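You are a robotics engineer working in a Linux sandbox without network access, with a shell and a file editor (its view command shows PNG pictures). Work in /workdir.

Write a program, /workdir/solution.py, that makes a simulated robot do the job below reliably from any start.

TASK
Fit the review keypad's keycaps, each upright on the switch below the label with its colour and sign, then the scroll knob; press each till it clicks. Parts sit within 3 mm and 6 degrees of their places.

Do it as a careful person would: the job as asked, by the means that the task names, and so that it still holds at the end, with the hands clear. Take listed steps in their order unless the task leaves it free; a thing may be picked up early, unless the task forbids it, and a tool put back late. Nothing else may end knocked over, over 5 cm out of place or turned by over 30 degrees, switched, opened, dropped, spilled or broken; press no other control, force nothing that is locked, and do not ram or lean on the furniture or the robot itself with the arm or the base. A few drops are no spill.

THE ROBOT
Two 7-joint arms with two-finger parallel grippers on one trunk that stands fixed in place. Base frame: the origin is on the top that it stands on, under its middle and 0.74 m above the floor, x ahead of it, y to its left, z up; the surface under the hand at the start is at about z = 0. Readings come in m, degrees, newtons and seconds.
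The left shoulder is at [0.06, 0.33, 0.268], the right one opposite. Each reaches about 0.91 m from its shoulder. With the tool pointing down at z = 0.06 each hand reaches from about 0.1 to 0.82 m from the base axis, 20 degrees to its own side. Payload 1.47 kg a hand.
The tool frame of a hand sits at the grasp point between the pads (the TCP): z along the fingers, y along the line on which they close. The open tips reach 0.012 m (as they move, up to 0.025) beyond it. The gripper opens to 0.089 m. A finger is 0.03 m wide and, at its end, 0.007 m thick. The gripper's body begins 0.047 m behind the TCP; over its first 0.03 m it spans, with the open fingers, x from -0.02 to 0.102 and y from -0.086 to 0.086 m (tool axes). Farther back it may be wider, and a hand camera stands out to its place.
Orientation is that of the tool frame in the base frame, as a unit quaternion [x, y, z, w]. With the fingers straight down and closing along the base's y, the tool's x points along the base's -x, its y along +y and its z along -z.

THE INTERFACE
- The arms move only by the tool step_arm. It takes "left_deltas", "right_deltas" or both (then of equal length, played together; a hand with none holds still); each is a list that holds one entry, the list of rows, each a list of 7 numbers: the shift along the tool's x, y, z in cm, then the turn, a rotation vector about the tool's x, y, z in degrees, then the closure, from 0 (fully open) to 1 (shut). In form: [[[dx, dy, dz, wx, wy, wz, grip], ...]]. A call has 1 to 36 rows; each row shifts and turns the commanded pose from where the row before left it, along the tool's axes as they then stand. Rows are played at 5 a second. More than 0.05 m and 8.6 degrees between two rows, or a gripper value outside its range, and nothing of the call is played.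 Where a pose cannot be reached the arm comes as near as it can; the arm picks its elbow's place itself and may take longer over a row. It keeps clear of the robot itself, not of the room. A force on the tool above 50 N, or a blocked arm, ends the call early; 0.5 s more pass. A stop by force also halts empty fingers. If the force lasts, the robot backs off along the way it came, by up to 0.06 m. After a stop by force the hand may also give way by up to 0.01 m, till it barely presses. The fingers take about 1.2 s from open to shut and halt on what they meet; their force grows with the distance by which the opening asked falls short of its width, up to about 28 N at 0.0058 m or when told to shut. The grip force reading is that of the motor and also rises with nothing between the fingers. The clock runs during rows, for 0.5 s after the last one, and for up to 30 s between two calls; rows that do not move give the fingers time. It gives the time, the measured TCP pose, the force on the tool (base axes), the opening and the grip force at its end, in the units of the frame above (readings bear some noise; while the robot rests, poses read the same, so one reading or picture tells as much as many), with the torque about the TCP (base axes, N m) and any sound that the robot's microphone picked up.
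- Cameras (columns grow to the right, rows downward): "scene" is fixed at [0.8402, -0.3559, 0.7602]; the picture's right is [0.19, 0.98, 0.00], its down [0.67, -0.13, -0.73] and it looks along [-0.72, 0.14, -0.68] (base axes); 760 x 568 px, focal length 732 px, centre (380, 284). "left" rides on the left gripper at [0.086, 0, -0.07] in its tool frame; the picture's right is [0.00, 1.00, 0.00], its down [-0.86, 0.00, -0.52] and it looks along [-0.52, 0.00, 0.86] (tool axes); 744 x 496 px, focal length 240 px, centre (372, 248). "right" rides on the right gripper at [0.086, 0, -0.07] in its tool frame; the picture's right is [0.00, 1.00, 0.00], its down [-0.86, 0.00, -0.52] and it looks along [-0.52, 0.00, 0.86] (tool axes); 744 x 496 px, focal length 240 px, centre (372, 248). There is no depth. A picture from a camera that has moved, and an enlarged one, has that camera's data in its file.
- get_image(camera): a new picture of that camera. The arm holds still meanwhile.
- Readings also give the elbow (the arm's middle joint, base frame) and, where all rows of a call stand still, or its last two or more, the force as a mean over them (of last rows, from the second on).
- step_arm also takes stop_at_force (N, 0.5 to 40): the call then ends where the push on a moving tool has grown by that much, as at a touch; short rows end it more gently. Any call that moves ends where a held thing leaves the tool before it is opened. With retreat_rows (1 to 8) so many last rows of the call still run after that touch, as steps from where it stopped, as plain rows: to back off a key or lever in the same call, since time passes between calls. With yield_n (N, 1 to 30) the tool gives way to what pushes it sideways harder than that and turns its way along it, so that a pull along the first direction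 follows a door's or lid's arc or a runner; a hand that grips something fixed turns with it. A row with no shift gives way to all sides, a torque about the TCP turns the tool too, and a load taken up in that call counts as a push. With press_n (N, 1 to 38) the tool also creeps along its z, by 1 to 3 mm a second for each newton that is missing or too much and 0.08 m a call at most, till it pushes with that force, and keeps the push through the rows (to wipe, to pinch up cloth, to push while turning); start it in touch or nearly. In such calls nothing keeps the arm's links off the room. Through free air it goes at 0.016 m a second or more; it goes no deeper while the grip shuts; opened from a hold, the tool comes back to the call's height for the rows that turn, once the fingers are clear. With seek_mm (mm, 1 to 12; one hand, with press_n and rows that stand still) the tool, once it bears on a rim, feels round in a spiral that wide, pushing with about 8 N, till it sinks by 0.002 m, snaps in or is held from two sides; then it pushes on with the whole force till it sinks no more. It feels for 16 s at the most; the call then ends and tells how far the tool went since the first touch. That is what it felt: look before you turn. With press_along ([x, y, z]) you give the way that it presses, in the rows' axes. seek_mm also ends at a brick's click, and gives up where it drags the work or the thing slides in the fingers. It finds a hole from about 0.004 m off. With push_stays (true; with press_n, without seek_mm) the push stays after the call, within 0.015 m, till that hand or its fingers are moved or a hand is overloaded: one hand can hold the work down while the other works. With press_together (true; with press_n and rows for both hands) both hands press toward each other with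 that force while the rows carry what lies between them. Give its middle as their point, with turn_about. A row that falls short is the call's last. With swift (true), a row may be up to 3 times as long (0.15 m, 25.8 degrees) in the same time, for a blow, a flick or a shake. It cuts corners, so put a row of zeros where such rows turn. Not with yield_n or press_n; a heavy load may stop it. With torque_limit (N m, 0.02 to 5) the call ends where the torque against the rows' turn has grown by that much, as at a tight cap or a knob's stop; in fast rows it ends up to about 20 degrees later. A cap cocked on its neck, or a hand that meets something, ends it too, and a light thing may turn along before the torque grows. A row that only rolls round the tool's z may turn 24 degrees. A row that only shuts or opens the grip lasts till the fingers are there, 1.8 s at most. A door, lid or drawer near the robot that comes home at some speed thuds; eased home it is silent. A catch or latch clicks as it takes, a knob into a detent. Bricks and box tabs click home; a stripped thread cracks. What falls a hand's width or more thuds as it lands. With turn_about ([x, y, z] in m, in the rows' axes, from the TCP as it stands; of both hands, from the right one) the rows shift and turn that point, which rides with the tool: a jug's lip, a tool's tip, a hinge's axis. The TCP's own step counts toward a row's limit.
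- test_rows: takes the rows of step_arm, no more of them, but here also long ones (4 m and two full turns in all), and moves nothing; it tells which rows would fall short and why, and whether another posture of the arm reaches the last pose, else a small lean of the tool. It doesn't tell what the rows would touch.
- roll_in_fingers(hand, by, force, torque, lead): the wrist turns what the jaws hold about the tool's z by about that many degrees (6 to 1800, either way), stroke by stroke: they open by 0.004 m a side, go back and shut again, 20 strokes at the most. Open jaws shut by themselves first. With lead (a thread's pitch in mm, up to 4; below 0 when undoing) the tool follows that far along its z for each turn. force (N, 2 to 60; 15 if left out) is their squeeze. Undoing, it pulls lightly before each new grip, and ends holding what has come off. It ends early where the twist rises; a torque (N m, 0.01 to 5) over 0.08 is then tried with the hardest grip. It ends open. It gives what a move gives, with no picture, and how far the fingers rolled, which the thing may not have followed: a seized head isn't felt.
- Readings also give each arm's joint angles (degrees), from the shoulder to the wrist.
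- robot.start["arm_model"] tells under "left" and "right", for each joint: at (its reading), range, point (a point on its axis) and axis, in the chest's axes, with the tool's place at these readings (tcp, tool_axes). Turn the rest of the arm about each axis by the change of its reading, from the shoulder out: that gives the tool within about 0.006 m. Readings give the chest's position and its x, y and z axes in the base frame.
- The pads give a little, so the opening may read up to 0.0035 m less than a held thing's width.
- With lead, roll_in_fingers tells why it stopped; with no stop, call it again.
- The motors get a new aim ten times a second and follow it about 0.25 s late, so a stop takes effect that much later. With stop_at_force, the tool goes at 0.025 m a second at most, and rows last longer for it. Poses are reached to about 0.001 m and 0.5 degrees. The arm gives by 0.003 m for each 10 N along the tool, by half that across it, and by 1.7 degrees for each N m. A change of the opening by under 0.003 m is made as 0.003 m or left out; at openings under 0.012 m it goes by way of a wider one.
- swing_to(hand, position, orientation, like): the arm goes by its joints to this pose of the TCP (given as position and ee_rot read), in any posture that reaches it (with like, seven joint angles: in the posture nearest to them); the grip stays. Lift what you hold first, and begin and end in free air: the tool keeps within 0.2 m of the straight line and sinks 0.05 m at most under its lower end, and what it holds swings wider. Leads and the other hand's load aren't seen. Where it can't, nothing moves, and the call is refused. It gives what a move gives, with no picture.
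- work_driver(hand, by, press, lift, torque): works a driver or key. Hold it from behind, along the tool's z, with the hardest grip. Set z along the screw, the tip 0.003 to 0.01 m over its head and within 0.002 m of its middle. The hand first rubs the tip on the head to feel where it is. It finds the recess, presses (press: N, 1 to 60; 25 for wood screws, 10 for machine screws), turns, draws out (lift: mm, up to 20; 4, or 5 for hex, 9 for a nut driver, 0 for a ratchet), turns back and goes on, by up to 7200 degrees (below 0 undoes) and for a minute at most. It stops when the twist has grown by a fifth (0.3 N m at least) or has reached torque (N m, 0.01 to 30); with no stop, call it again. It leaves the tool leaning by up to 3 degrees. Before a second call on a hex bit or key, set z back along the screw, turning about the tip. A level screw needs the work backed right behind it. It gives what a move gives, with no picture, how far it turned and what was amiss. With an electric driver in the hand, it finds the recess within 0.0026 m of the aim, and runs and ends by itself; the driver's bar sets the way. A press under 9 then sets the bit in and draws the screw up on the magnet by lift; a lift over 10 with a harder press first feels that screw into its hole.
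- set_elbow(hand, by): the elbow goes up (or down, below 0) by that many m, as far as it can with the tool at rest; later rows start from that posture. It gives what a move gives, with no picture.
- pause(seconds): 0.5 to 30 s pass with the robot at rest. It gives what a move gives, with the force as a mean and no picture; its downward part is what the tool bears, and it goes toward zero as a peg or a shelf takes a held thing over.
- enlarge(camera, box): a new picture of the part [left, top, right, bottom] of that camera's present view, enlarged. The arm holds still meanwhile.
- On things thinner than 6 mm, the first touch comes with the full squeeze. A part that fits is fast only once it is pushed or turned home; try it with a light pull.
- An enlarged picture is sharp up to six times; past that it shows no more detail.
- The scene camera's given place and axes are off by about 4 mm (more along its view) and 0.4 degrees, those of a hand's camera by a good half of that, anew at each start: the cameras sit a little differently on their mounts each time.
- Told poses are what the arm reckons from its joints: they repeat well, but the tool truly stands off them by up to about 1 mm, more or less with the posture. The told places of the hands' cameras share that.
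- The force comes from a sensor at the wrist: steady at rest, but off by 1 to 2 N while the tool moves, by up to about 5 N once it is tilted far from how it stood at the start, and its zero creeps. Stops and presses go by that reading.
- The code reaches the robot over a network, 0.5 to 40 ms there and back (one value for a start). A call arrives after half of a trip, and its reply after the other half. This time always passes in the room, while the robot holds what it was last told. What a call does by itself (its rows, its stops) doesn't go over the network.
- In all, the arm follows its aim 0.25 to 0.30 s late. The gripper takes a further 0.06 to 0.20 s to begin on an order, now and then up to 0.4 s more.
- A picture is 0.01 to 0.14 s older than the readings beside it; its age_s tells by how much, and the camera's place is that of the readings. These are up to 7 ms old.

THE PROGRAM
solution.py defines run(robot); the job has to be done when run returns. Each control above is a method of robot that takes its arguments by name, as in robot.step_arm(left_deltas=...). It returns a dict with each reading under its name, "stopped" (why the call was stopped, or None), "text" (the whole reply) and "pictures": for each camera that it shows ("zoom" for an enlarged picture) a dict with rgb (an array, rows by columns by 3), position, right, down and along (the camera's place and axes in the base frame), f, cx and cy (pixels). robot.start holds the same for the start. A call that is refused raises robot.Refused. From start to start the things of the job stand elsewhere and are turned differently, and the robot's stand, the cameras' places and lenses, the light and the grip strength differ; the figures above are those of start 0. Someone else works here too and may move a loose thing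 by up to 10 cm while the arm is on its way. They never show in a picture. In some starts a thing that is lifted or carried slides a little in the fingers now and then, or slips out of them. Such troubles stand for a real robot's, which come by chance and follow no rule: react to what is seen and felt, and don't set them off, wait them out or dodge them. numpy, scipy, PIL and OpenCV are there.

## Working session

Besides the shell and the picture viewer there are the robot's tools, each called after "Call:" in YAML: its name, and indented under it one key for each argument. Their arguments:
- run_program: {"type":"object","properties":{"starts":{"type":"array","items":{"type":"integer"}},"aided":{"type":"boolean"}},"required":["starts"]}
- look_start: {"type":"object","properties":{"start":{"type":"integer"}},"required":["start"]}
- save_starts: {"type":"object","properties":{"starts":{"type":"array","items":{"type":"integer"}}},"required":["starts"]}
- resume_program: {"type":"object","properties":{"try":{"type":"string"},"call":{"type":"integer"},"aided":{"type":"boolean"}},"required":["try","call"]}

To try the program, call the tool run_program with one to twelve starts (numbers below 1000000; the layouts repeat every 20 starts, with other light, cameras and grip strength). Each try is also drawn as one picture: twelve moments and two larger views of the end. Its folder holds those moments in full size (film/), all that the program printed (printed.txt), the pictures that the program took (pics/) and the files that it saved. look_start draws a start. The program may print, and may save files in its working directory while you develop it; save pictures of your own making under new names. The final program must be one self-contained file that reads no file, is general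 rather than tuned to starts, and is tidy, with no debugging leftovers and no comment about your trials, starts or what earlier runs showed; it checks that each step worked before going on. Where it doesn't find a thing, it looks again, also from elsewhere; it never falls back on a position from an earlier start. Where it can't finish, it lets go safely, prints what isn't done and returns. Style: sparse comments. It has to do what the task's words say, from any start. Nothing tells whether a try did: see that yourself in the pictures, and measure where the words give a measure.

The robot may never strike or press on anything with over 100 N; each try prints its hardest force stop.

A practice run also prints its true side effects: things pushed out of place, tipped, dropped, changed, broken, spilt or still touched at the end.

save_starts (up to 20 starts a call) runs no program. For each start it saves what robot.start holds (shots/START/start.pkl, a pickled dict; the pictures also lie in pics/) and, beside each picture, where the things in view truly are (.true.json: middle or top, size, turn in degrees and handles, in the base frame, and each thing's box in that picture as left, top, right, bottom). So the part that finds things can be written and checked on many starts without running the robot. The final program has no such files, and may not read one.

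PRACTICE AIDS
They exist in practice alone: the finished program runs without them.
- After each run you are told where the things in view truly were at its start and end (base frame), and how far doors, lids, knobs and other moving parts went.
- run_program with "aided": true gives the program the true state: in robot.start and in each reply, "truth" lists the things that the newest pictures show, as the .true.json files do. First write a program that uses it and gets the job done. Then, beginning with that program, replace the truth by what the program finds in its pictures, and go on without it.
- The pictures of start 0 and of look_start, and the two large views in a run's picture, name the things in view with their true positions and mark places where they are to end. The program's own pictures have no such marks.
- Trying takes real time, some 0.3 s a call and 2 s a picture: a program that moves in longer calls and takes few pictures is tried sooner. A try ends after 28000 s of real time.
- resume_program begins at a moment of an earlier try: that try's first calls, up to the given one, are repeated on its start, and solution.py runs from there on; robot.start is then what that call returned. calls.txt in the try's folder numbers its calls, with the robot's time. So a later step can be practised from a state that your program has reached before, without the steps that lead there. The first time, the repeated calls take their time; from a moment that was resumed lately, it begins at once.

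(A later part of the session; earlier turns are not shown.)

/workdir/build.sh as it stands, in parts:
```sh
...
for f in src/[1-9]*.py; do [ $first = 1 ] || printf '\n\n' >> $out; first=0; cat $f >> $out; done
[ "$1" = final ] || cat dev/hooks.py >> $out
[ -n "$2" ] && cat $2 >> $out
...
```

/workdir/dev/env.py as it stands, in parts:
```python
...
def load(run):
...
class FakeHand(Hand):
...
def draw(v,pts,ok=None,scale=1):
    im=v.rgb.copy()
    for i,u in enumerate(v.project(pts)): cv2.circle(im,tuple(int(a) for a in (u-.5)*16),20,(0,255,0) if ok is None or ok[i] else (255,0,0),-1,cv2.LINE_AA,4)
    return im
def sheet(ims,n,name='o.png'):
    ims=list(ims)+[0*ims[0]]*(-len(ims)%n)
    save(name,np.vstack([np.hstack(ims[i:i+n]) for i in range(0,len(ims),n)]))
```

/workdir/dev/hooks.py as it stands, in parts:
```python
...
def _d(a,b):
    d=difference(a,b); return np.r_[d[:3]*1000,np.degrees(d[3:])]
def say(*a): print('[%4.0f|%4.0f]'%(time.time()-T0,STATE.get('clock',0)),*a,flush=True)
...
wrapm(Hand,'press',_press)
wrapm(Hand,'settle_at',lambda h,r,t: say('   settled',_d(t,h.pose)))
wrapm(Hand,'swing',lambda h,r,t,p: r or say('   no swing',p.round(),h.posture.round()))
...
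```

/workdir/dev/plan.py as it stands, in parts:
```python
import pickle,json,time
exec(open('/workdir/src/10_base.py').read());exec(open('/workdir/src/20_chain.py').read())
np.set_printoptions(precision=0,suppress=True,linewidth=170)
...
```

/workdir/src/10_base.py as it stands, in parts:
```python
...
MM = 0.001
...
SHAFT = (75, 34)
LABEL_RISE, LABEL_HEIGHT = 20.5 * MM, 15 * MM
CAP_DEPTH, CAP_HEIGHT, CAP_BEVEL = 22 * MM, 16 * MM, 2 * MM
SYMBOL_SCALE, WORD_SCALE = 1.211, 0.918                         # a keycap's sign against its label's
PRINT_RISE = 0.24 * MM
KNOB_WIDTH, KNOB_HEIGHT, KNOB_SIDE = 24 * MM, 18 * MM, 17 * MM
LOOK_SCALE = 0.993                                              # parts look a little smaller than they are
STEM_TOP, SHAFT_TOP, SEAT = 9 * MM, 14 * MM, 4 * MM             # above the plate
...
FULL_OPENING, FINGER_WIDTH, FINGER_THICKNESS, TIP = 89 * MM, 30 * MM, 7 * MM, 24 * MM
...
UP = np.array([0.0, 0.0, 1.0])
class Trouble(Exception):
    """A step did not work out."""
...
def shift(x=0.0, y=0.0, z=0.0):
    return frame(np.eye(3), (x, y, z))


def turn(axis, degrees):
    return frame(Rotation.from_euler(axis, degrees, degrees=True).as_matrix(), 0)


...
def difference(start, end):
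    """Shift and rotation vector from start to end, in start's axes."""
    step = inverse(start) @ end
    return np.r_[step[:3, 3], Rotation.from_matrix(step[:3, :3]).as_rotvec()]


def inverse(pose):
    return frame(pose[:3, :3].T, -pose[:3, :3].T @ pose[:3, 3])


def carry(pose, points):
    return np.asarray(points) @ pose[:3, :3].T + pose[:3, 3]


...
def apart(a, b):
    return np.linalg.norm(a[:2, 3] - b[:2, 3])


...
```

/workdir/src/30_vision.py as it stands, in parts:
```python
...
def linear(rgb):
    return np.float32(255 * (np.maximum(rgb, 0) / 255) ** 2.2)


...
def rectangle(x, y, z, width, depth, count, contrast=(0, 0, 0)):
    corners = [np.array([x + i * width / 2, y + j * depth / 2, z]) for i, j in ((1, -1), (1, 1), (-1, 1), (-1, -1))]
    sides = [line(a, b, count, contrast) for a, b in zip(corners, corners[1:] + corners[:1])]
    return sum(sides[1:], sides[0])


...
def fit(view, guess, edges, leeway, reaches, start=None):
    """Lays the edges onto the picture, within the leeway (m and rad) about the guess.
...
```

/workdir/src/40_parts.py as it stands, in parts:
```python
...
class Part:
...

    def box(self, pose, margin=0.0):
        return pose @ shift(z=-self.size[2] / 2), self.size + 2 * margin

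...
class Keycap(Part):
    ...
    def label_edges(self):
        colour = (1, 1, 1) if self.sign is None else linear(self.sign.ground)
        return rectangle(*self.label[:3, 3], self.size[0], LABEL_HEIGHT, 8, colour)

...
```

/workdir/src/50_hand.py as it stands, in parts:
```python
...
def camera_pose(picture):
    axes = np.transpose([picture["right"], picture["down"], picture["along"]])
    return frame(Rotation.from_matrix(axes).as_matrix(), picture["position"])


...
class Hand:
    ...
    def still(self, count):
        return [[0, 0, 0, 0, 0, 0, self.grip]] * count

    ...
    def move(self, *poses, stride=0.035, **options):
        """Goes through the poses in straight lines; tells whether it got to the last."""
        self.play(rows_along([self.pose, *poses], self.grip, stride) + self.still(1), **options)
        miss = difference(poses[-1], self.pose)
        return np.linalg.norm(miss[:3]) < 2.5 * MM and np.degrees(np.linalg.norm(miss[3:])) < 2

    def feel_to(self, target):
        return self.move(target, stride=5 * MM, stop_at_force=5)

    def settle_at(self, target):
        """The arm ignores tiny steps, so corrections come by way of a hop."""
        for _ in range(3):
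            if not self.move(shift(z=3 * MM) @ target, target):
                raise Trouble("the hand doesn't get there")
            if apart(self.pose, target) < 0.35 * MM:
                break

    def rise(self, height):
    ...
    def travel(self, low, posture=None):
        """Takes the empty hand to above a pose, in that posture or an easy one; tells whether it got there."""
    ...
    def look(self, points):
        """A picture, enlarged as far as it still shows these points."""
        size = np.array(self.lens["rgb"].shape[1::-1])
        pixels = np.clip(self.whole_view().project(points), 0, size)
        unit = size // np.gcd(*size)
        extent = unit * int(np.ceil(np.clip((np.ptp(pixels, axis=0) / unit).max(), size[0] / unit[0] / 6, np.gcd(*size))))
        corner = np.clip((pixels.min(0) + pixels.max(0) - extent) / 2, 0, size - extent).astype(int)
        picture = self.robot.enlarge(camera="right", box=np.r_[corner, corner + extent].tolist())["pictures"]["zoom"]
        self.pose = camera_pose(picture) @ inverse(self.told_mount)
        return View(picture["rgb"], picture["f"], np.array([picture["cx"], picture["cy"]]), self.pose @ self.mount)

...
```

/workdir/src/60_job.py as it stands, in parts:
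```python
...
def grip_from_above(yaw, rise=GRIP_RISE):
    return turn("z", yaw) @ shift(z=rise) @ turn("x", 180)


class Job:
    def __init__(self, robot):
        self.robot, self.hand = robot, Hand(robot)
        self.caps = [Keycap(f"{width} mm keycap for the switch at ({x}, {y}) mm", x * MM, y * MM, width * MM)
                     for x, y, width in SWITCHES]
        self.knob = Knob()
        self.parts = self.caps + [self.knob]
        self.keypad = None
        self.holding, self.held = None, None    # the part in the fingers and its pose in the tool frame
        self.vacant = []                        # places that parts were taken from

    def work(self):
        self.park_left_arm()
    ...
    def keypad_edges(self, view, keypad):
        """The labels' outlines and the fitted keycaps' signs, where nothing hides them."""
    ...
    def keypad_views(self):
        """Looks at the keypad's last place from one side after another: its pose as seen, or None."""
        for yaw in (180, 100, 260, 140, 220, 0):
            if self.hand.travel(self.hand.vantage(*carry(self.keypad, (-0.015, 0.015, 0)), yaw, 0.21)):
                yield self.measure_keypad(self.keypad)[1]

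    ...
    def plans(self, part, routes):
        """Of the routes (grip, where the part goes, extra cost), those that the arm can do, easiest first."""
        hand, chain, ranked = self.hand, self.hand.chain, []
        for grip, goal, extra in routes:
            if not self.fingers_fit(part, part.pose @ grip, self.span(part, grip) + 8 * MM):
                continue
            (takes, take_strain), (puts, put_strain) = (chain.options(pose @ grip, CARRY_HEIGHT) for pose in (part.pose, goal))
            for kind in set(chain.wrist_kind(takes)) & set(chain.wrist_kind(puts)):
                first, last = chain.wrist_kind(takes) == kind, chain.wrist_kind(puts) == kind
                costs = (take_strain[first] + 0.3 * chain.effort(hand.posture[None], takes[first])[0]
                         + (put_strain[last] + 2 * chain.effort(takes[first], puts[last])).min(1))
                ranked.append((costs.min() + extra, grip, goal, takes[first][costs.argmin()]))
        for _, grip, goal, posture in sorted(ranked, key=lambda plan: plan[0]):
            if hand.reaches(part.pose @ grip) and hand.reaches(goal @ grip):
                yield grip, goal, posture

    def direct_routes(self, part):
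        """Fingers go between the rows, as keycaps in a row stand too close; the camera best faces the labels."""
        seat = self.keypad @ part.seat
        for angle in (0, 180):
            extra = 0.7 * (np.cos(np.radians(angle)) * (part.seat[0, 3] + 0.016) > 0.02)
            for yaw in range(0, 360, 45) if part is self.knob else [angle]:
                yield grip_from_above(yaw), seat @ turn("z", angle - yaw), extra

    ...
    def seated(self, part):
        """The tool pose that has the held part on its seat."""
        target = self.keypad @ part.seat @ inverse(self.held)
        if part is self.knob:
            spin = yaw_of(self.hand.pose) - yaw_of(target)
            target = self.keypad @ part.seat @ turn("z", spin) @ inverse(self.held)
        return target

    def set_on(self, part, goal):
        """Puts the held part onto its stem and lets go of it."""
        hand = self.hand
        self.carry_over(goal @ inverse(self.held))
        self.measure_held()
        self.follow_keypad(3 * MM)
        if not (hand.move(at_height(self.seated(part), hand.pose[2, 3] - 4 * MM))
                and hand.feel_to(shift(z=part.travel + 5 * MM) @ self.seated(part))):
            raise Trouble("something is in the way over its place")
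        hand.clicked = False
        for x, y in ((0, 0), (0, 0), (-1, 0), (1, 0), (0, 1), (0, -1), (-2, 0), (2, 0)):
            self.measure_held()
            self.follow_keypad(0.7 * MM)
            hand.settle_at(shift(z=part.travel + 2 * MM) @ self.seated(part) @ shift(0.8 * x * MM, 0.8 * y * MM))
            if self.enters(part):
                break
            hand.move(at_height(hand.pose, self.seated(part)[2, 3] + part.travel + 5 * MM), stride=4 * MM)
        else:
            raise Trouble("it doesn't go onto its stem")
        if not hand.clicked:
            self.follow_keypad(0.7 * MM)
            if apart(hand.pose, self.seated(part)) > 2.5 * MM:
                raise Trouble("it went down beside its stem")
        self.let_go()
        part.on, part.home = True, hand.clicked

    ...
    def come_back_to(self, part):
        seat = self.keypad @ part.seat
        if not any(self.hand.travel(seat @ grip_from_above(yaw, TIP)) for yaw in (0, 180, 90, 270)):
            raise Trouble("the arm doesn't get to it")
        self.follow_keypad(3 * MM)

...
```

Call:
run_program:
  starts: [32]

```text
start 32: the program ran to its end; ended at 159 s after 121 calls; force stops 0; side effects: none; picture: runs/018_start32/film.png
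truly, at the start (base frame, m): review keypad middle [0.306, -0.112, 0.017], turned 168.0 degrees; one-star keycap middle [0.214, -0.259, 0.012], turned -84.0 degrees; two-star keycap middle [0.317, -0.347, 0.012], turned -98.0 degrees; three-star keycap middle [0.265, -0.391, 0.012], turned 0.0 degrees; four-star keycap middle [0.266, -0.303, 0.012], turned -86.0 degrees; five-star keycap middle [0.318, -0.259, 0.012], turned -95.0 degrees; remove keycap middle [0.369, -0.385, 0.012], turned -87.0 degrees; report keycap middle [0.37, -0.265, 0.012], turned -94.0 degrees; reply keycap middle [0.37, -0.325, 0.012], turned -90.0 degrees; up keycap middle [0.213, -0.347, 0.012], turned -90.0 degrees; down keycap middle [0.266, -0.259, 0.012], turned -90.0 degrees; undo keycap middle [0.317, -0.391, 0.012], turned 180.0 degrees; done keycap middle [0.214, -0.303, 0.012], turned -81.0 degrees; scroll knob middle [0.213, -0.391, 0.013], turned -90.0 degrees; index card middle [0.29, -0.64, 0.0], turned -6.0 degrees; left mouse button middle [0.455, 0.06, 0.031], slid to -0.0 (shut 0.0, open 0.001)
truly, at the end (base frame, m): review keypad middle [0.306, -0.112, 0.017], turned 168.0 degrees; one-star keycap middle [0.214, -0.259, 0.012], turned -84.0 degrees; two-star keycap middle [0.317, -0.347, 0.012], turned -98.0 degrees; three-star keycap middle [0.265, -0.391, 0.012], turned 0.0 degrees; four-star keycap middle [0.266, -0.303, 0.012], turned -86.0 degrees; five-star keycap middle [0.318, -0.259, 0.012], turned -95.0 degrees; remove keycap middle [0.369, -0.385, 0.012], turned -87.0 degrees; report keycap middle [0.37, -0.265, 0.012], turned -94.0 degrees; reply keycap middle [0.37, -0.325, 0.012], turned -90.0 degrees; up keycap middle [0.213, -0.347, 0.012],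 turned -90.0 degrees; down keycap middle [0.266, -0.259, 0.012], turned -90.0 degrees; undo keycap middle [0.317, -0.391, 0.012], turned 180.0 degrees; done keycap middle [0.214, -0.303, 0.012], turned -81.0 degrees; scroll knob middle [0.213, -0.391, 0.013], turned -90.0 degrees; computer mouse middle [0.425, 0.056, 0.018], turned -77.0 degrees; keycap tray middle [0.292, -0.325, 0.004], turned -90.0 degrees
truly, parts that move: left mouse button slides from 0 (shut) to 1 (open) mm: -0 at the start, -0 to -0 on the way, -0 at the end; right mouse button slides from 0 (shut) to 1 (open) mm: -0 at the start, -0 to -0 on the way, -0 at the end
1. 137. 119. -64. -57.]
at [ 0.57 -0.22 -0.6  -0.16 -0.44  0.05]
still
    [-0.1   0.02  0.    0.    0.    0.  ]
    [-0.1   0.02  0.    0.    0.    0.  ]
hop3
    [-0.2   0.04 -0.2   0.    0.    0.  ]
    [-0.37  0.18  0.    0.    0.    0.  ]
    [-0.27  0.16  0.1   0.    0.    0.  ]
    [-0.39  0.08  0.3   0.    0.    0.  ]
    [0.4  0.43 0.3  0.   0.   0.  ]
    [-0.01  0.41  0.    0.    0.    0.  ]
hop3 +0.3x
    [ 0.06 -0.22  0.2  -0.   -0.    0.01]
    [ 0.35 -0.28  0.2   0.    0.    0.  ]
    [ 0.79 -0.17  0.49  0.    0.    0.  ]
    [ 1.26  0.14 -0.11  0.    0.    0.  ]
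    [ 1.04  0.08 -0.11  0.    0.    0.  ]
    [ 2.42 -0.62 -0.12  0.    0.    0.  ]
hop3 +0.3y
    [-0.36  0.69  0.2  -0.   -0.    0.01]
    [-0.58  0.63  0.31  0.    0.    0.  ]
    [-0.85  0.8   0.11  0.    0.    0.  ]
    [-0.83  1.81  0.71  0.    0.    0.  ]
    [-1.01  1.95  0.71  0.    0.    0.  ]
    [-0.95  2.25 -0.19  0.    0.    0.  ]
hop3 -0.3x
    [-0.1   0.02  0.2   0.    0.    0.  ]
    [-0.33 -0.13  0.2   0.    0.    0.  ]
    [-0.67 -0.27  0.2   0.    0.    0.  ]
    [-0.76 -0.25  0.41  0.    0.    0.  ]
    [-1.04 -0.08  0.01  0.    0.    0.  ]
    [-1.18 -0.26  0.01  0.    0.    0.  ]
hop8 slow -0.3y
    [ 0.08 -0.12 -0.1   0.    0.    0.  ]
    [-0.1  -0.49  0.4   0.    0.    0.  ]
    [-0.3  -0.45  0.6   0.    0.    0.  ]
    [-0.24 -1.18  0.8   0.    0.    0.  ]
    [-0.24 -1.18  0.9   0.    0.    0.  ]
    [-0.17 -1.29  0.6   0.    0.    0.  ]
hop8 slow +0.3x
    [ 0.06 -0.22 -0.1   0.    0.    0.  ]
    [ 0.6  -0.54 -0.41 -0.   -0.    0.01]
    [ 0.84 -0.38 -0.11 -0.   -0.    0.01]
    [ 0.94 -0.4  -0.11 -0.   -0.    0.01]
    [ 1.03 -0.42 -0.11  0.    0.    0.  ]
    [ 1.94 -0.01 -0.02  0.    0.    0.  ]
plain -0.3x
    [-0.99 -0.3  -0.19  0.    0.    0.  ]
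    [-0.89 -0.32 -0.19  0.    0.    0.  ]
    [-0.89 -0.32 -0.19  0.    0.    0.  ]
    [-0.89 -0.32 -0.19  0.    0.    0.  ]
    [-1.88 -0.62 -0.49  0.    0.    0.  ]
    [-1.88 -0.62 -0.49  0.    0.    0.  ]
plain +0.3y
    [0. 0. 0. 0. 0. 0.]
    [-0.4   1.    0.31  0.    0.    0.  ]
    [-0.42  0.91  0.31  0.    0.    0.  ]
    [-0.42  0.91  0.31  0.    0.    0.  ]
    [-0.6   1.97  0.31  0.    0.    0.  ]
    [-0.5   1.95  0.41  0.    0.    0.  ]
down 1
    [-0.19  0.04  1.2   0.    0.    0.  ]
    [-0.16  0.13  2.3   0.    0.    0.  ]
    [-0.15  0.13  3.3   0.    0.    0.  ]
    [-0.3  -0.14  4.2   0.    0.    0.  ]
    [-0.28 -0.05  4.2   0.    0.    0.  ]
    [ 0.02 -0.11  5.7   0.    0.    0.  ]
```

```bash
cd /workdir && sed -n 1,72p runs/018_start32/printed.txt
```

```text
travel True [  31.   -5.    4.  149.    0.   36. -133.]
at [ 0.2  -0.04 -1.    0.   -0.    0.06]
still
    [-0.02 -0.1   1.4   0.    0.    0.  ]
    [-0.02 -0.1   1.4   0.    0.    0.  ]
hop3
    [-0.08  0.12 -0.2   0.    0.    0.  ]
    [-0.17  0.14 -0.2   0.    0.    0.  ]
    [-0.08  0.12  0.    0.    0.    0.  ]
    [-0.15  0.24 -0.3   0.    0.    0.  ]
    [-0.25  0.26 -0.3   0.    0.    0.  ]
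    [-0.17  0.14 -0.1   0.    0.    0.  ]
hop3 +0.3x
    [ 0.25 -0.26 -0.3   0.    0.    0.  ]
    [ 1.28  0.24 -0.3   0.    0.    0.  ]
    [ 1.26  0.14 -0.2   0.    0.    0.  ]
    [ 1.51 -0.12 -0.5   0.    0.    0.  ]
    [ 1.41 -0.1  -0.5   0.    0.    0.  ]
    [ 2.2   0.25 -0.6   0.    0.    0.  ]
hop3 +0.3y
    [-0.35  0.28  0.2   0.    0.    0.  ]
    [-0.43  0.4   0.2   0.    0.    0.  ]
    [-0.45  0.3   0.3   0.    0.    0.  ]
    [-0.48  1.12 -0.2   0.    0.    0.  ]
    [-0.38  1.1   0.1   0.    0.    0.  ]
    [-0.32  1.4   0.2   0.    0.    0.  ]
hop3 -0.3x
    [-0.35  0.28  0.2   0.    0.    0.  ]
    [-0.43  0.4   0.2   0.    0.    0.  ]
    [-0.38  0.59 -0.3   0.    0.    0.  ]
    [-0.98  0.21 -0.3   0.    0.    0.  ]
    [-1.02  0.01  0.1   0.    0.    0.  ]
    [-1.55 -0.08  0.5   0.    0.    0.  ]
hop8 slow -0.3y
    [ 0.02  0.1  -0.8   0.    0.    0.  ]
    [ 0.2  -0.04 -0.7   0.    0.    0.  ]
    [-0.5  -0.92 -0.9   0.    0.    0.  ]
    [-0.48 -0.82 -0.7   0.    0.    0.  ]
    [-0.4  -0.94 -0.8   0.    0.    0.  ]
    [-0.19 -1.39 -0.5   0.    0.    0.  ]
hop8 slow +0.3x
    [ 0.1  -0.02 -0.1   0.    0.    0.  ]
    [ 0.1  -0.02 -0.3   0.    0.    0.  ]
    [0.89 0.32 0.   0.   0.   0.  ]
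    [ 1.09 -0.64 -0.2   0.    0.    0.  ]
    [ 1.63 -0.04  0.3   0.    0.    0.  ]
    [ 1.73 -0.06  0.3   0.    0.    0.  ]
plain -0.3x
    [-0.08  0.12 -0.2   0.    0.    0.  ]
    [-0.08  0.12 -0.2   0.    0.    0.  ]
    [-1.26 -0.14 -0.3   0.    0.    0.  ]
    [-1.14 -0.06 -0.3   0.    0.    0.  ]
    [-1.14 -0.06 -0.3   0.    0.    0.  ]
    [-1.14 -0.06 -0.3   0.    0.    0.  ]
plain +0.3y
    [-0.3   0.98  0.1   0.    0.    0.  ]
    [-0.32  0.89  0.1   0.    0.    0.  ]
    [-0.32  0.89  0.1   0.    0.    0.  ]
    [-0.32  0.89  0.1   0.    0.    0.  ]
    [-0.72  1.89 -0.1   0.    0.    0.  ]
    [-0.74  1.79 -0.1   0.    0.    0.  ]
down 1
    [0.34 0.13 1.3  0.   0.   0.  ]
    [ 0.2  -0.04  2.6   0.    0.    0.  ]
    [ 0.35 -0.28  3.5   0.    0.    0.  ]
    [ 0.17 -0.14  4.6   0.    0.    0.  ]
    [ 0.45 -0.3   5.6   0.    0.    0.  ]
    [ 0.47 -0.2   5.5   0.    0.    0.  ]
travel True [-19.  52.  91. 137. 119. -64. -57.]
at [ 0.57 -0.22 -0.6  -0.16 -0.44  0.05]
still
    [-0.1   0.02  0.    0.    0.    0.  ]
```

```bash
cd /workdir && cat dev/env.py; grep -n "pad #" runs/016*/printed.txt | awk '{ if ($NF+0 < 0.85) print }' | cut -c1-150
```

```text
import pickle,json,time,glob,sys,os
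for _f in sorted(glob.glob('/workdir/src/[1-9]*.py')): exec(compile(open(_f).read(),_f,'exec'))
np.set_printoptions(precision=2,suppress=True,linewidth=190)
NAMES='one-star two-star three-star four-star five-star remove report reply up down undo done'.split()
def V(p): return View(p['rgb'],p['f'],np.array([p['cx'],p['cy']]),frame(Rotation.from_matrix(np.c_[p['right'],p['down'],p['along']]).as_matrix(),p['position']))
def truth(s):
    T={}
    for f in glob.glob(f'/workdir/shots/{s%20}/pics/*.true.json'):
        for t in json.load(open(f))['things']:
            if 'tray' not in t['name'] and 'yaw' in t: T[t['name'].split()[0]]=t
    P={k:shift(*t['centre'][:2],0.02 if k=='review' else t['foot_top_z'][1])@turn('z',t['yaw']) for k,t in T.items()}
    return P
def show(p): return '%s yaw %.2f tilt %s'%(p[:3,3]*1000,yaw_of(p),np.degrees(p[2,:2]))
def save(n,im): cv2.imwrite('/workdir/dev/'+n,np.clip(im[...,::-1] if im.ndim==3 else im,0,255).astype(np.uint8))
NM='one two three four five remove report reply up down undo done knob'.split()
def load(run):
    L=pickle.load(open(glob.glob(f'/workdir/runs/{run:03d}_*/views.pkl')[0] if isinstance(run,int) else run,'rb'))
    for l in L: l['view']=View(cv2.imdecode(l['png'],1),l['f'],l['centre'],l['cam'])
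    parts=[Keycap(n,x*MM,y*MM,w*MM) for n,(x,y,w) in zip(NM,SWITCHES)]+[Knob()]
    lab=[l for l in L if l['stack'] in ([],['read_labels'])][:12]
    if any('label' in l for l in L): lab=[[l for l in L if l.get('label')==n][-1] for n in NM[:12]]
    for c,l in zip(parts,lab):
        kp=l['keypad']
        c.read_label(l['view'],kp)
    return L,dict(zip(NM,parts))
class FakeHand(Hand):
    def __init__(s,l): s.pose,s.opening=l['tool'],l['opening']
def draw(v,pts,ok=None,scale=1):
    im=v.rgb.copy()
    for i,u in enumerate(v.project(pts)): cv2.circle(im,tuple(int(a) for a in (u-.5)*16),20,(0,255,0) if ok is None or ok[i] else (255,0,0),-1,cv2.LINE_AA,4)
    return im
def sheet(ims,n,name='o.png'):
    ims=list(ims)+[0*ims[0]]*(-len(ims)%n)
    save(name,np.vstack([np.hstack(ims[i:i+n]) for i in range(0,len(ims),n)]))
runs/016_start20/printed.txt:3:[  22|  12]    pad #3 None 0.00
runs/016_start20/printed.txt:71:[ 324| 152]    pad #44 None 0.00
runs/016_start20/printed.txt:200:[1060| 428]    pad #104 [ 0.11  1.1  -0.21  0.08  0.03 -0.05] 0.76
runs/016_start20/printed.txt:202:[1071| 431]    pad #106 [ 0.1  -0.3   0.17 -0.12 -0.02  0.06] 0.80
runs/016_start20/printed.txt:205:[1081| 434]    pad #107 [-0.05 -0.08  0.12 -0.05 -0.03  0.06] 0.83
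runs/016_start20/printed.txt:267:[1409| 566]    pad #134 [-0.13  1.15 -0.69  0.06 -0.04  0.02] 0.77
runs/016_start32/printed.txt:3:[  22|  10]    pad #3 [-1.13 -0.7   0.87 -0.16  0.13 -0.2 ] 0.61
runs/016_start32/printed.txt:91:[ 420| 189]    pad #56 [ 0.29  0.31  0.53 -0.24 -0.21  0.28] 0.74
runs/016_start32/printed.txt:96:[ 442| 197]    pad #59 [ 0.15 -0.3  -0.1  -0.04  0.03  0.06] 0.80
runs/016_start32/printed.txt:106:[ 494| 219]    pad #64 [ 0.09  0.17  0.25 -0.02 -0.04  0.  ] 0.80
runs/016_start32/printed.txt:108:[ 503| 221]    pad #66 [ 0.07  0.06 -0.11 -0.05  0.04  0.05] 0.84
runs/016_start32/printed.txt:181:[ 918| 371]    pad #99 [-0.15  0.76  0.21 -0.03 -0.18 -0.05] 0.81
runs/016_start32/printed.txt:264:[1370| 559]    pad #134 [-0.17  0.32 -0.15  0.09 -0.32  0.08] 0.78
runs/016_start32/printed.txt:270:[1393| 571]    pad #135 [ 0.28  0.28 -0.24 -0.12  0.27 -0.09] 0.84
runs/016_start32/printed.txt:276:[1419| 584]    pad #136 [-0.29  0.24  0.16  0.08  0.01 -0.02] 0.80
runs/016_start32/printed.txt:302:[1531| 640]    pad #147 None 0.00
runs/016_start32/printed.txt:307:[1542| 646]    pad #149 None 0.00
runs/016_start32/printed.txt:312:[1553| 652]    pad #151 None 0.00
runs/016_start32/printed.txt:317:[1564| 659]    pad #153 None 0.00
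runs/016_start32/printed.txt:322:[1574| 665]    pad #155 [-0.51  0.02 -0.86 -0.21 -0.26  0.19] 0.69
runs/016_start33/printed.txt:3:[  20|  11]    pad #3 [ 0.24 -0.27 -0.53 -0.29  0.05 -0.3 ] 0.61
runs/016_start35/printed.txt:3:[  20|  10]    pad #3 None 0.00
```

```bash
cd /workdir && cat > dev/t12.py <<'E'
exec(open('/workdir/dev/env.py').read())
def mkjob(L,P,i):
    l=L[i]; j=Job.__new__(Job); j.hand=FakeHand(l); j.parts=list(P.values()); j.caps=j.parts[:12]; j.knob=j.parts[12]
    for p,on,home,pose in zip(j.parts,l['on'],l['home'],l['poses']): p.on,p.home,p.pose=on,home,pose
    j.keypad=l['keypad']; j.holding=l['holding'] and P[l['holding']]; j.held=l['held']
    return j
if __name__=='__main__':
  ims=[]
  for run,idx in (('016_start20',[44,104]),('016_start32',[56,147,134,99])):
    L,P=load(f'/workdir/runs/{run}/views.pkl')
    for i in idx:
        j=mkjob(L,P,i); v=L[i]['view']; guess=j.keypad; doubt=3*MM; tilt=.003
        leeway=[doubt,doubt,min(doubt,.4*tilt),tilt,tilt,10*doubt]; pose=guess
        for reaches in ((max(1.5*doubt,2*MM),2*MM),(MM,.6*MM)):
            e=j.keypad_edges(v,pose); pose,agree=fit(v,guess,e,leeway,reaches,pose)
        print(run,i,L[i]['stack'],L[i]['part'],len(agree),agree.sum(),agree.mean(),v.f,difference(guess,pose)*1000)
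        ims.append(draw(v,carry(pose,e.points),agree))
  sheet(ims,2)
E
python dev/t12.py
```

```text
016_start20 44 ['mount', 'set_on', 'measure_keypad'] five 111 63 0.5675675675675675 1025.0 [ 0.09  1.13  0.85  0.4  -0.09 -4.11]
016_start20 104 ['mount', 'set_on', 'measure_keypad'] done 146 111 0.7602739726027398 1025.0 [ 0.11  1.1  -0.21  1.38  0.44 -0.91]
016_start32 56 ['mount', 'set_on', 'measure_keypad'] five 113 84 0.7433628318584071 1043.0 [ 0.29  0.31  0.53 -4.11 -3.64  4.83]
016_start32 147 ['mount', 'measure_keypad'] knob 37 20 0.5405405405405406 1101.0 [-0.12  0.55 -0.27 -2.08 -1.76  1.09]
016_start32 134 ['mount', 'measure_keypad'] five 137 107 0.781021897810219 1043.0 [-0.17  0.32 -0.15  1.5  -5.56  1.36]
016_start32 99 ['mount', 'set_on', 'measure_keypad'] four 144 117 0.8125 943.7 [-0.15  0.76  0.21 -0.54 -3.1  -0.82]
```

View /workdir/dev/o.png

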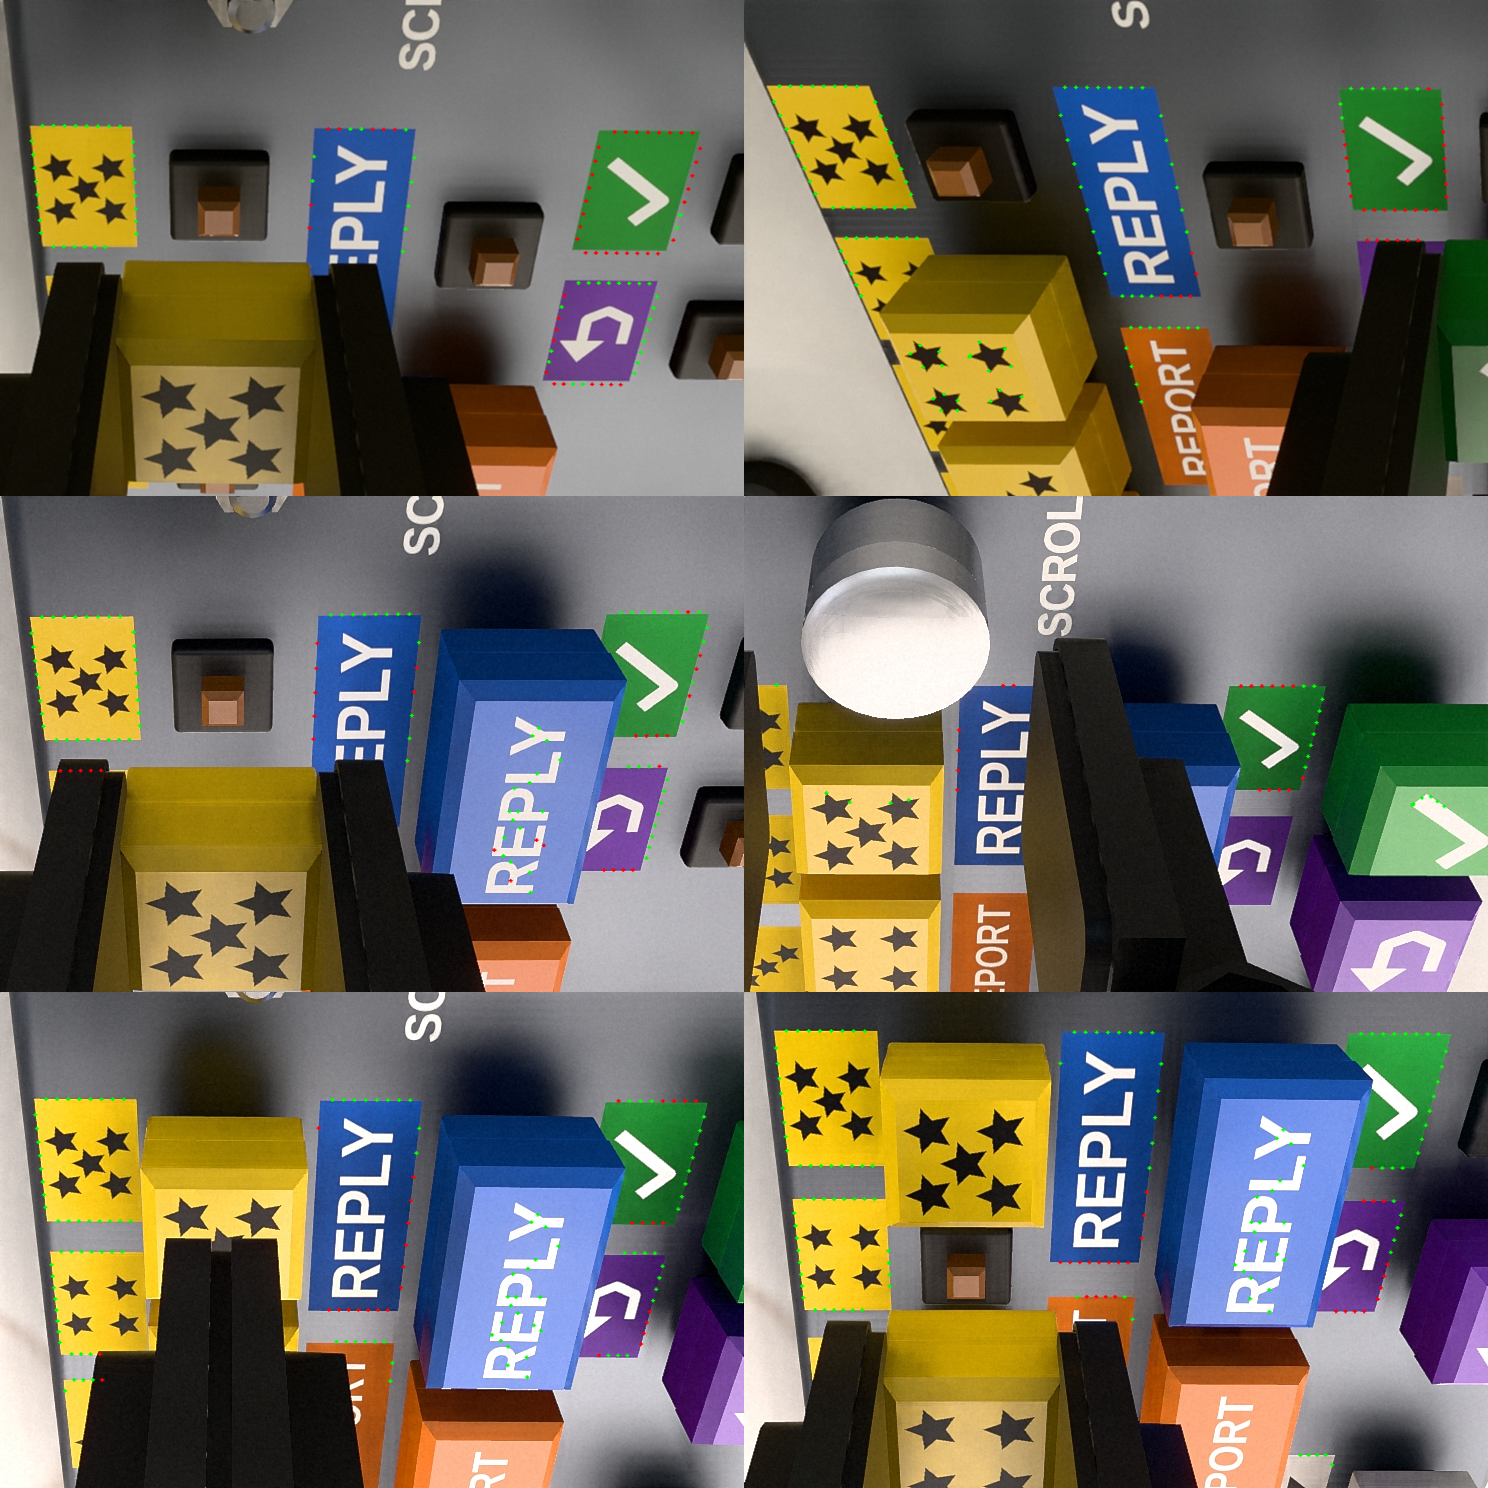

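```bash
cd /workdir && cat > dev/t13.py <<'E'
exec(open('/workdir/dev/t12.py').read().split("if __name__")[0])
from multiprocessing import Pool
def job(run):
    L,P=load(f'/workdir/runs/{run}/views.pkl'); R=[]
    print(run,{n:p.sign.ground.round().tolist() for n,p in P.items() if n in ('up','undo','reply','remove')})
    for i,l in enumerate(L):
        if l['stack'][-1:]!=['measure_keypad'] or 'mount' not in l['stack']: continue
        r=[]
        for k in (0,.7,.9):
            def label_edges(self,k=k):
                c=linear(self.sign.ground); return rectangle(*self.label[:3, 3], self.size[0], LABEL_HEIGHT, 8, c-k*c.mean())
            Keycap.label_edges=label_edges
            j=mkjob(L,P,i); v=l['view']; guess=j.keypad; doubt=3*MM; tilt=.003
            leeway=[doubt,doubt,min(doubt,.4*tilt),tilt,tilt,10*doubt]; pose=guess
            for reaches in ((max(1.5*doubt,2*MM),2*MM),(MM,.6*MM)):
                e=j.keypad_edges(v,pose); pose,agree=fit(v,guess,e,leeway,reaches,pose)
            r.append([agree.mean(),agree.sum(),*difference(guess,pose)*1000])
        R.append(r)
    return np.array(R)
with Pool(4) as p: RR=p.map(job,['016_start20','016_start32','016_start33','016_start35'])
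for R in RR:
    print(len(R))
    for k in range(3): print('  ',np.percentile(R[:,k,0],[0,10,50]),R[:,k,1].min(),'vs old',(R[:,k,2:]-R[:,0,2:]).mean(0),(R[:,k,2:]-R[:,0,2:]).std(0))
E
nproc; OMP_NUM_THREADS=1 python dev/t13.py
```

```text
2
016_start33 {'remove': [255.0, 60.0, 43.0], 'reply': [63.0, 139.0, 255.0], 'up': [255.0, 255.0, 255.0], 'undo': [151.0, 82.0, 215.0]}
016_start20 {'remove': [217.0, 47.0, 28.0], 'reply': [35.0, 101.0, 196.0], 'up': [255.0, 249.0, 234.0], 'undo': [112.0, 51.0, 156.0]}
016_start35 {'remove': [189.0, 34.0, 15.0], 'reply': [47.0, 111.0, 208.0], 'up': [219.0, 214.0, 197.0], 'undo': [148.0, 80.0, 199.0]}
016_start32 {'remove': [236.0, 45.0, 32.0], 'reply': [62.0, 129.0, 248.0], 'up': [255.0, 251.0, 242.0], 'undo': [149.0, 76.0, 209.0]}
55
   [0.57 0.94 0.99] 63.0 vs old [0. 0. 0. 0. 0. 0.] [0. 0. 0. 0. 0. 0.]
   [0.83 0.96 1.  ] 87.0 vs old [-0.    0.   -0.01  0.06  0.17  0.11] [0.04 0.02 0.07 0.55 1.09 0.84]
   [0.93 0.98 1.  ] 96.0 vs old [-0.01  0.   -0.02  0.26  0.08  0.05] [0.05 0.03 0.11 0.55 0.5  0.55]
60
   [0.53 0.78 0.98] 18.0 vs old [0. 0. 0. 0. 0. 0.] [0. 0. 0. 0. 0. 0.]
   [0.74 0.85 0.99] 29.0 vs old [ 0.03  0.05  0.06  0.18  0.43 -0.58] [0.2  0.13 0.24 0.9  1.6  1.57]
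   [0.88 0.93 1.  ] 32.0 vs old [-0.    0.04  0.04  0.3   0.5  -0.63] [0.18 0.13 0.18 0.97 1.7  1.64]
54
   [0.87 0.92 0.99] 81.0 vs old [0. 0. 0. 0. 0. 0.] [0. 0. 0. 0. 0. 0.]
   [0.91 0.96 0.99] 81.0 vs old [ 0.    0.   -0.    0.05 -0.04  0.  ] [0.01 0.01 0.01 0.24 0.14 0.16]
   [0.91 0.96 0.99] 81.0 vs old [-0.    0.   -0.    0.12 -0.03 -0.02] [0.01 0.01 0.02 0.42 0.13 0.23]
48
   [0.9  0.94 0.98] 80.0 vs old [0. 0. 0. 0. 0. 0.] [0. 0. 0. 0. 0. 0.]
   [0.93 0.96 0.99] 80.0 vs old [ 0.    0.    0.01  0.04 -0.07 -0.  ] [0.   0.   0.02 0.38 0.24 0.06]
   [0.92 0.97 0.99] 80.0 vs old [ 0.    0.    0.01  0.11 -0.1  -0.01] [0.   0.01 0.02 0.54 0.3  0.09]
```

```bash
cd /workdir && cp -r src src_v16 && python - <<'E'
import re
def sub(f,a,b):
    s=open(f).read(); assert s.count(a)==1,(f,a,s.count(a)); open(f,'w').write(s.replace(a,b))
H='src/50_hand.py';J='src/60_job.py';P='src/40_parts.py';B='src/10_base.py'
sub(P,'''        colour = (1, 1, 1) if self.sign is None else linear(self.sign.ground)
        return rectangle(*self.label[:3, 3], self.size[0], LABEL_HEIGHT, 8, colour)''',
'''        """They go by hue where there is one, as the plate may shine brighter than the label."""
        colour = np.ones(3) if self.sign is None else linear(self.sign.ground)
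        return rectangle(*self.label[:3, 3], self.size[0], LABEL_HEIGHT, 8, colour - 0.9 * colour.mean())''')
sub(H,'''        self.pose = camera_pose(picture) @ inverse(self.told_mount)
''','')
sub(H,'''self.grip, stride) + self.still(1), **options)''','''self.grip, stride) + self.still(2), **options)''')
sub(H,'''np.linalg.norm(miss[:3]) < 2.5 * MM and''','''np.linalg.norm(miss[:3]) < 4 * MM and''')
sub(H,'''        return self.move(target, stride=5 * MM, stop_at_force=5)
''','''        return self.move(target, stride=5 * MM, stop_at_force=5) and abs(self.pose[2, 3] - target[2, 3]) < 2.5 * MM
''')
sub(H,'''    def settle_at(self, target):
        """The arm ignores tiny steps, so corrections come by way of a hop."""
        for _ in range(3):
            if not self.move(shift(z=3 * MM) @ target, target):
                raise Trouble("the hand doesn't get there")
            if apart(self.pose, target) < 0.35 * MM:
                break
''','''    def settle_at(self, target, point):
        """Goes to the target, with most care for this point of the tool; the arm takes tiny steps only with a hop."""
        goal = carry(target, point)
        for _ in range(5):
            if not self.move(shift(z=3 * MM) @ target, target):
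                raise Trouble("the hand doesn't get there")
            miss = goal - carry(self.pose, point)
            if np.linalg.norm(miss[:2]) < 0.3 * MM:
                break
            target = shift(*0.8 * miss) @ self.pose
''')
sub(J,'''            hand.settle_at(shift(z=part.travel + 2 * MM) @ self.seated(part) @ shift(0.8 * x * MM, 0.8 * y * MM))
''','''            hand.settle_at(shift(z=part.travel + 2 * MM) @ self.seated(part) @ shift(0.8 * x * MM, 0.8 * y * MM),
                           point=carry(self.held, -part.size[2] * UP))
''')
sub(J,'''        for angle in (0, 180):
            extra = 0.7 * (np.cos(np.radians(angle)) * (part.seat[0, 3] + 0.016) > 0.02)
            for yaw''','''        for angle in (0, 180):
            extra = (5 if part is self.knob else 0.7) * (part.outlook(angle) > 0.02)
            for yaw''')
sub(J,'''        if not any(self.hand.travel(seat @ grip_from_above(yaw, TIP)) for yaw in (0, 180, 90, 270)):''',
'''        angles = sorted((0, 180, 90, 270), key=part.outlook)
        if not any(self.hand.travel(seat @ grip_from_above(angle, TIP)) for angle in angles):''')
sub(P,'''    def box(self, pose, margin=0.0):''','''    def outlook(self, angle):
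        """How far out from the labels' middle its seat lies, on the camera's side of a hand turned by that angle."""
        return turn("z", angle)[:2, 0] @ (self.seat[:2, 3] - LABELS_MIDDLE)

    def box(self, pose, margin=0.0):''')
sub(B,'''LABEL_RISE, LABEL_HEIGHT = 20.5 * MM, 15 * MM
''','''LABEL_RISE, LABEL_HEIGHT = 20.5 * MM, 15 * MM
LABELS_MIDDLE = (-16 * MM, 16 * MM)
''')
sub(J,'''carry(self.keypad, (-0.015, 0.015, 0))''','''carry(self.keypad, (*LABELS_MIDDLE, 0))''')
sub(B,'LOOK_SCALE = 0.993','LOOK_SCALE = 0.996')
sub(J,'''ranked.append((costs.min() + extra, grip,''','''ranked.append((costs.min() + extra + part.tries * self.dice.random(), grip,''')
sub(J,'''        self.vacant = []                        # places that parts were taken from
''','''        self.vacant = []                        # places that parts were taken from
        self.dice = np.random.default_rng(0)    # varies the plan when a part has to be tried again
''')
sub('dev/hooks.py',"""lambda h,r,t: say('   settled',_d(t,h.pose)))""","""lambda h,r,t,point: say('   settled',_d(t@shift(*point),h.pose@shift(*point))))""")
E
./build.sh
```

```text
1317 solution.py
```

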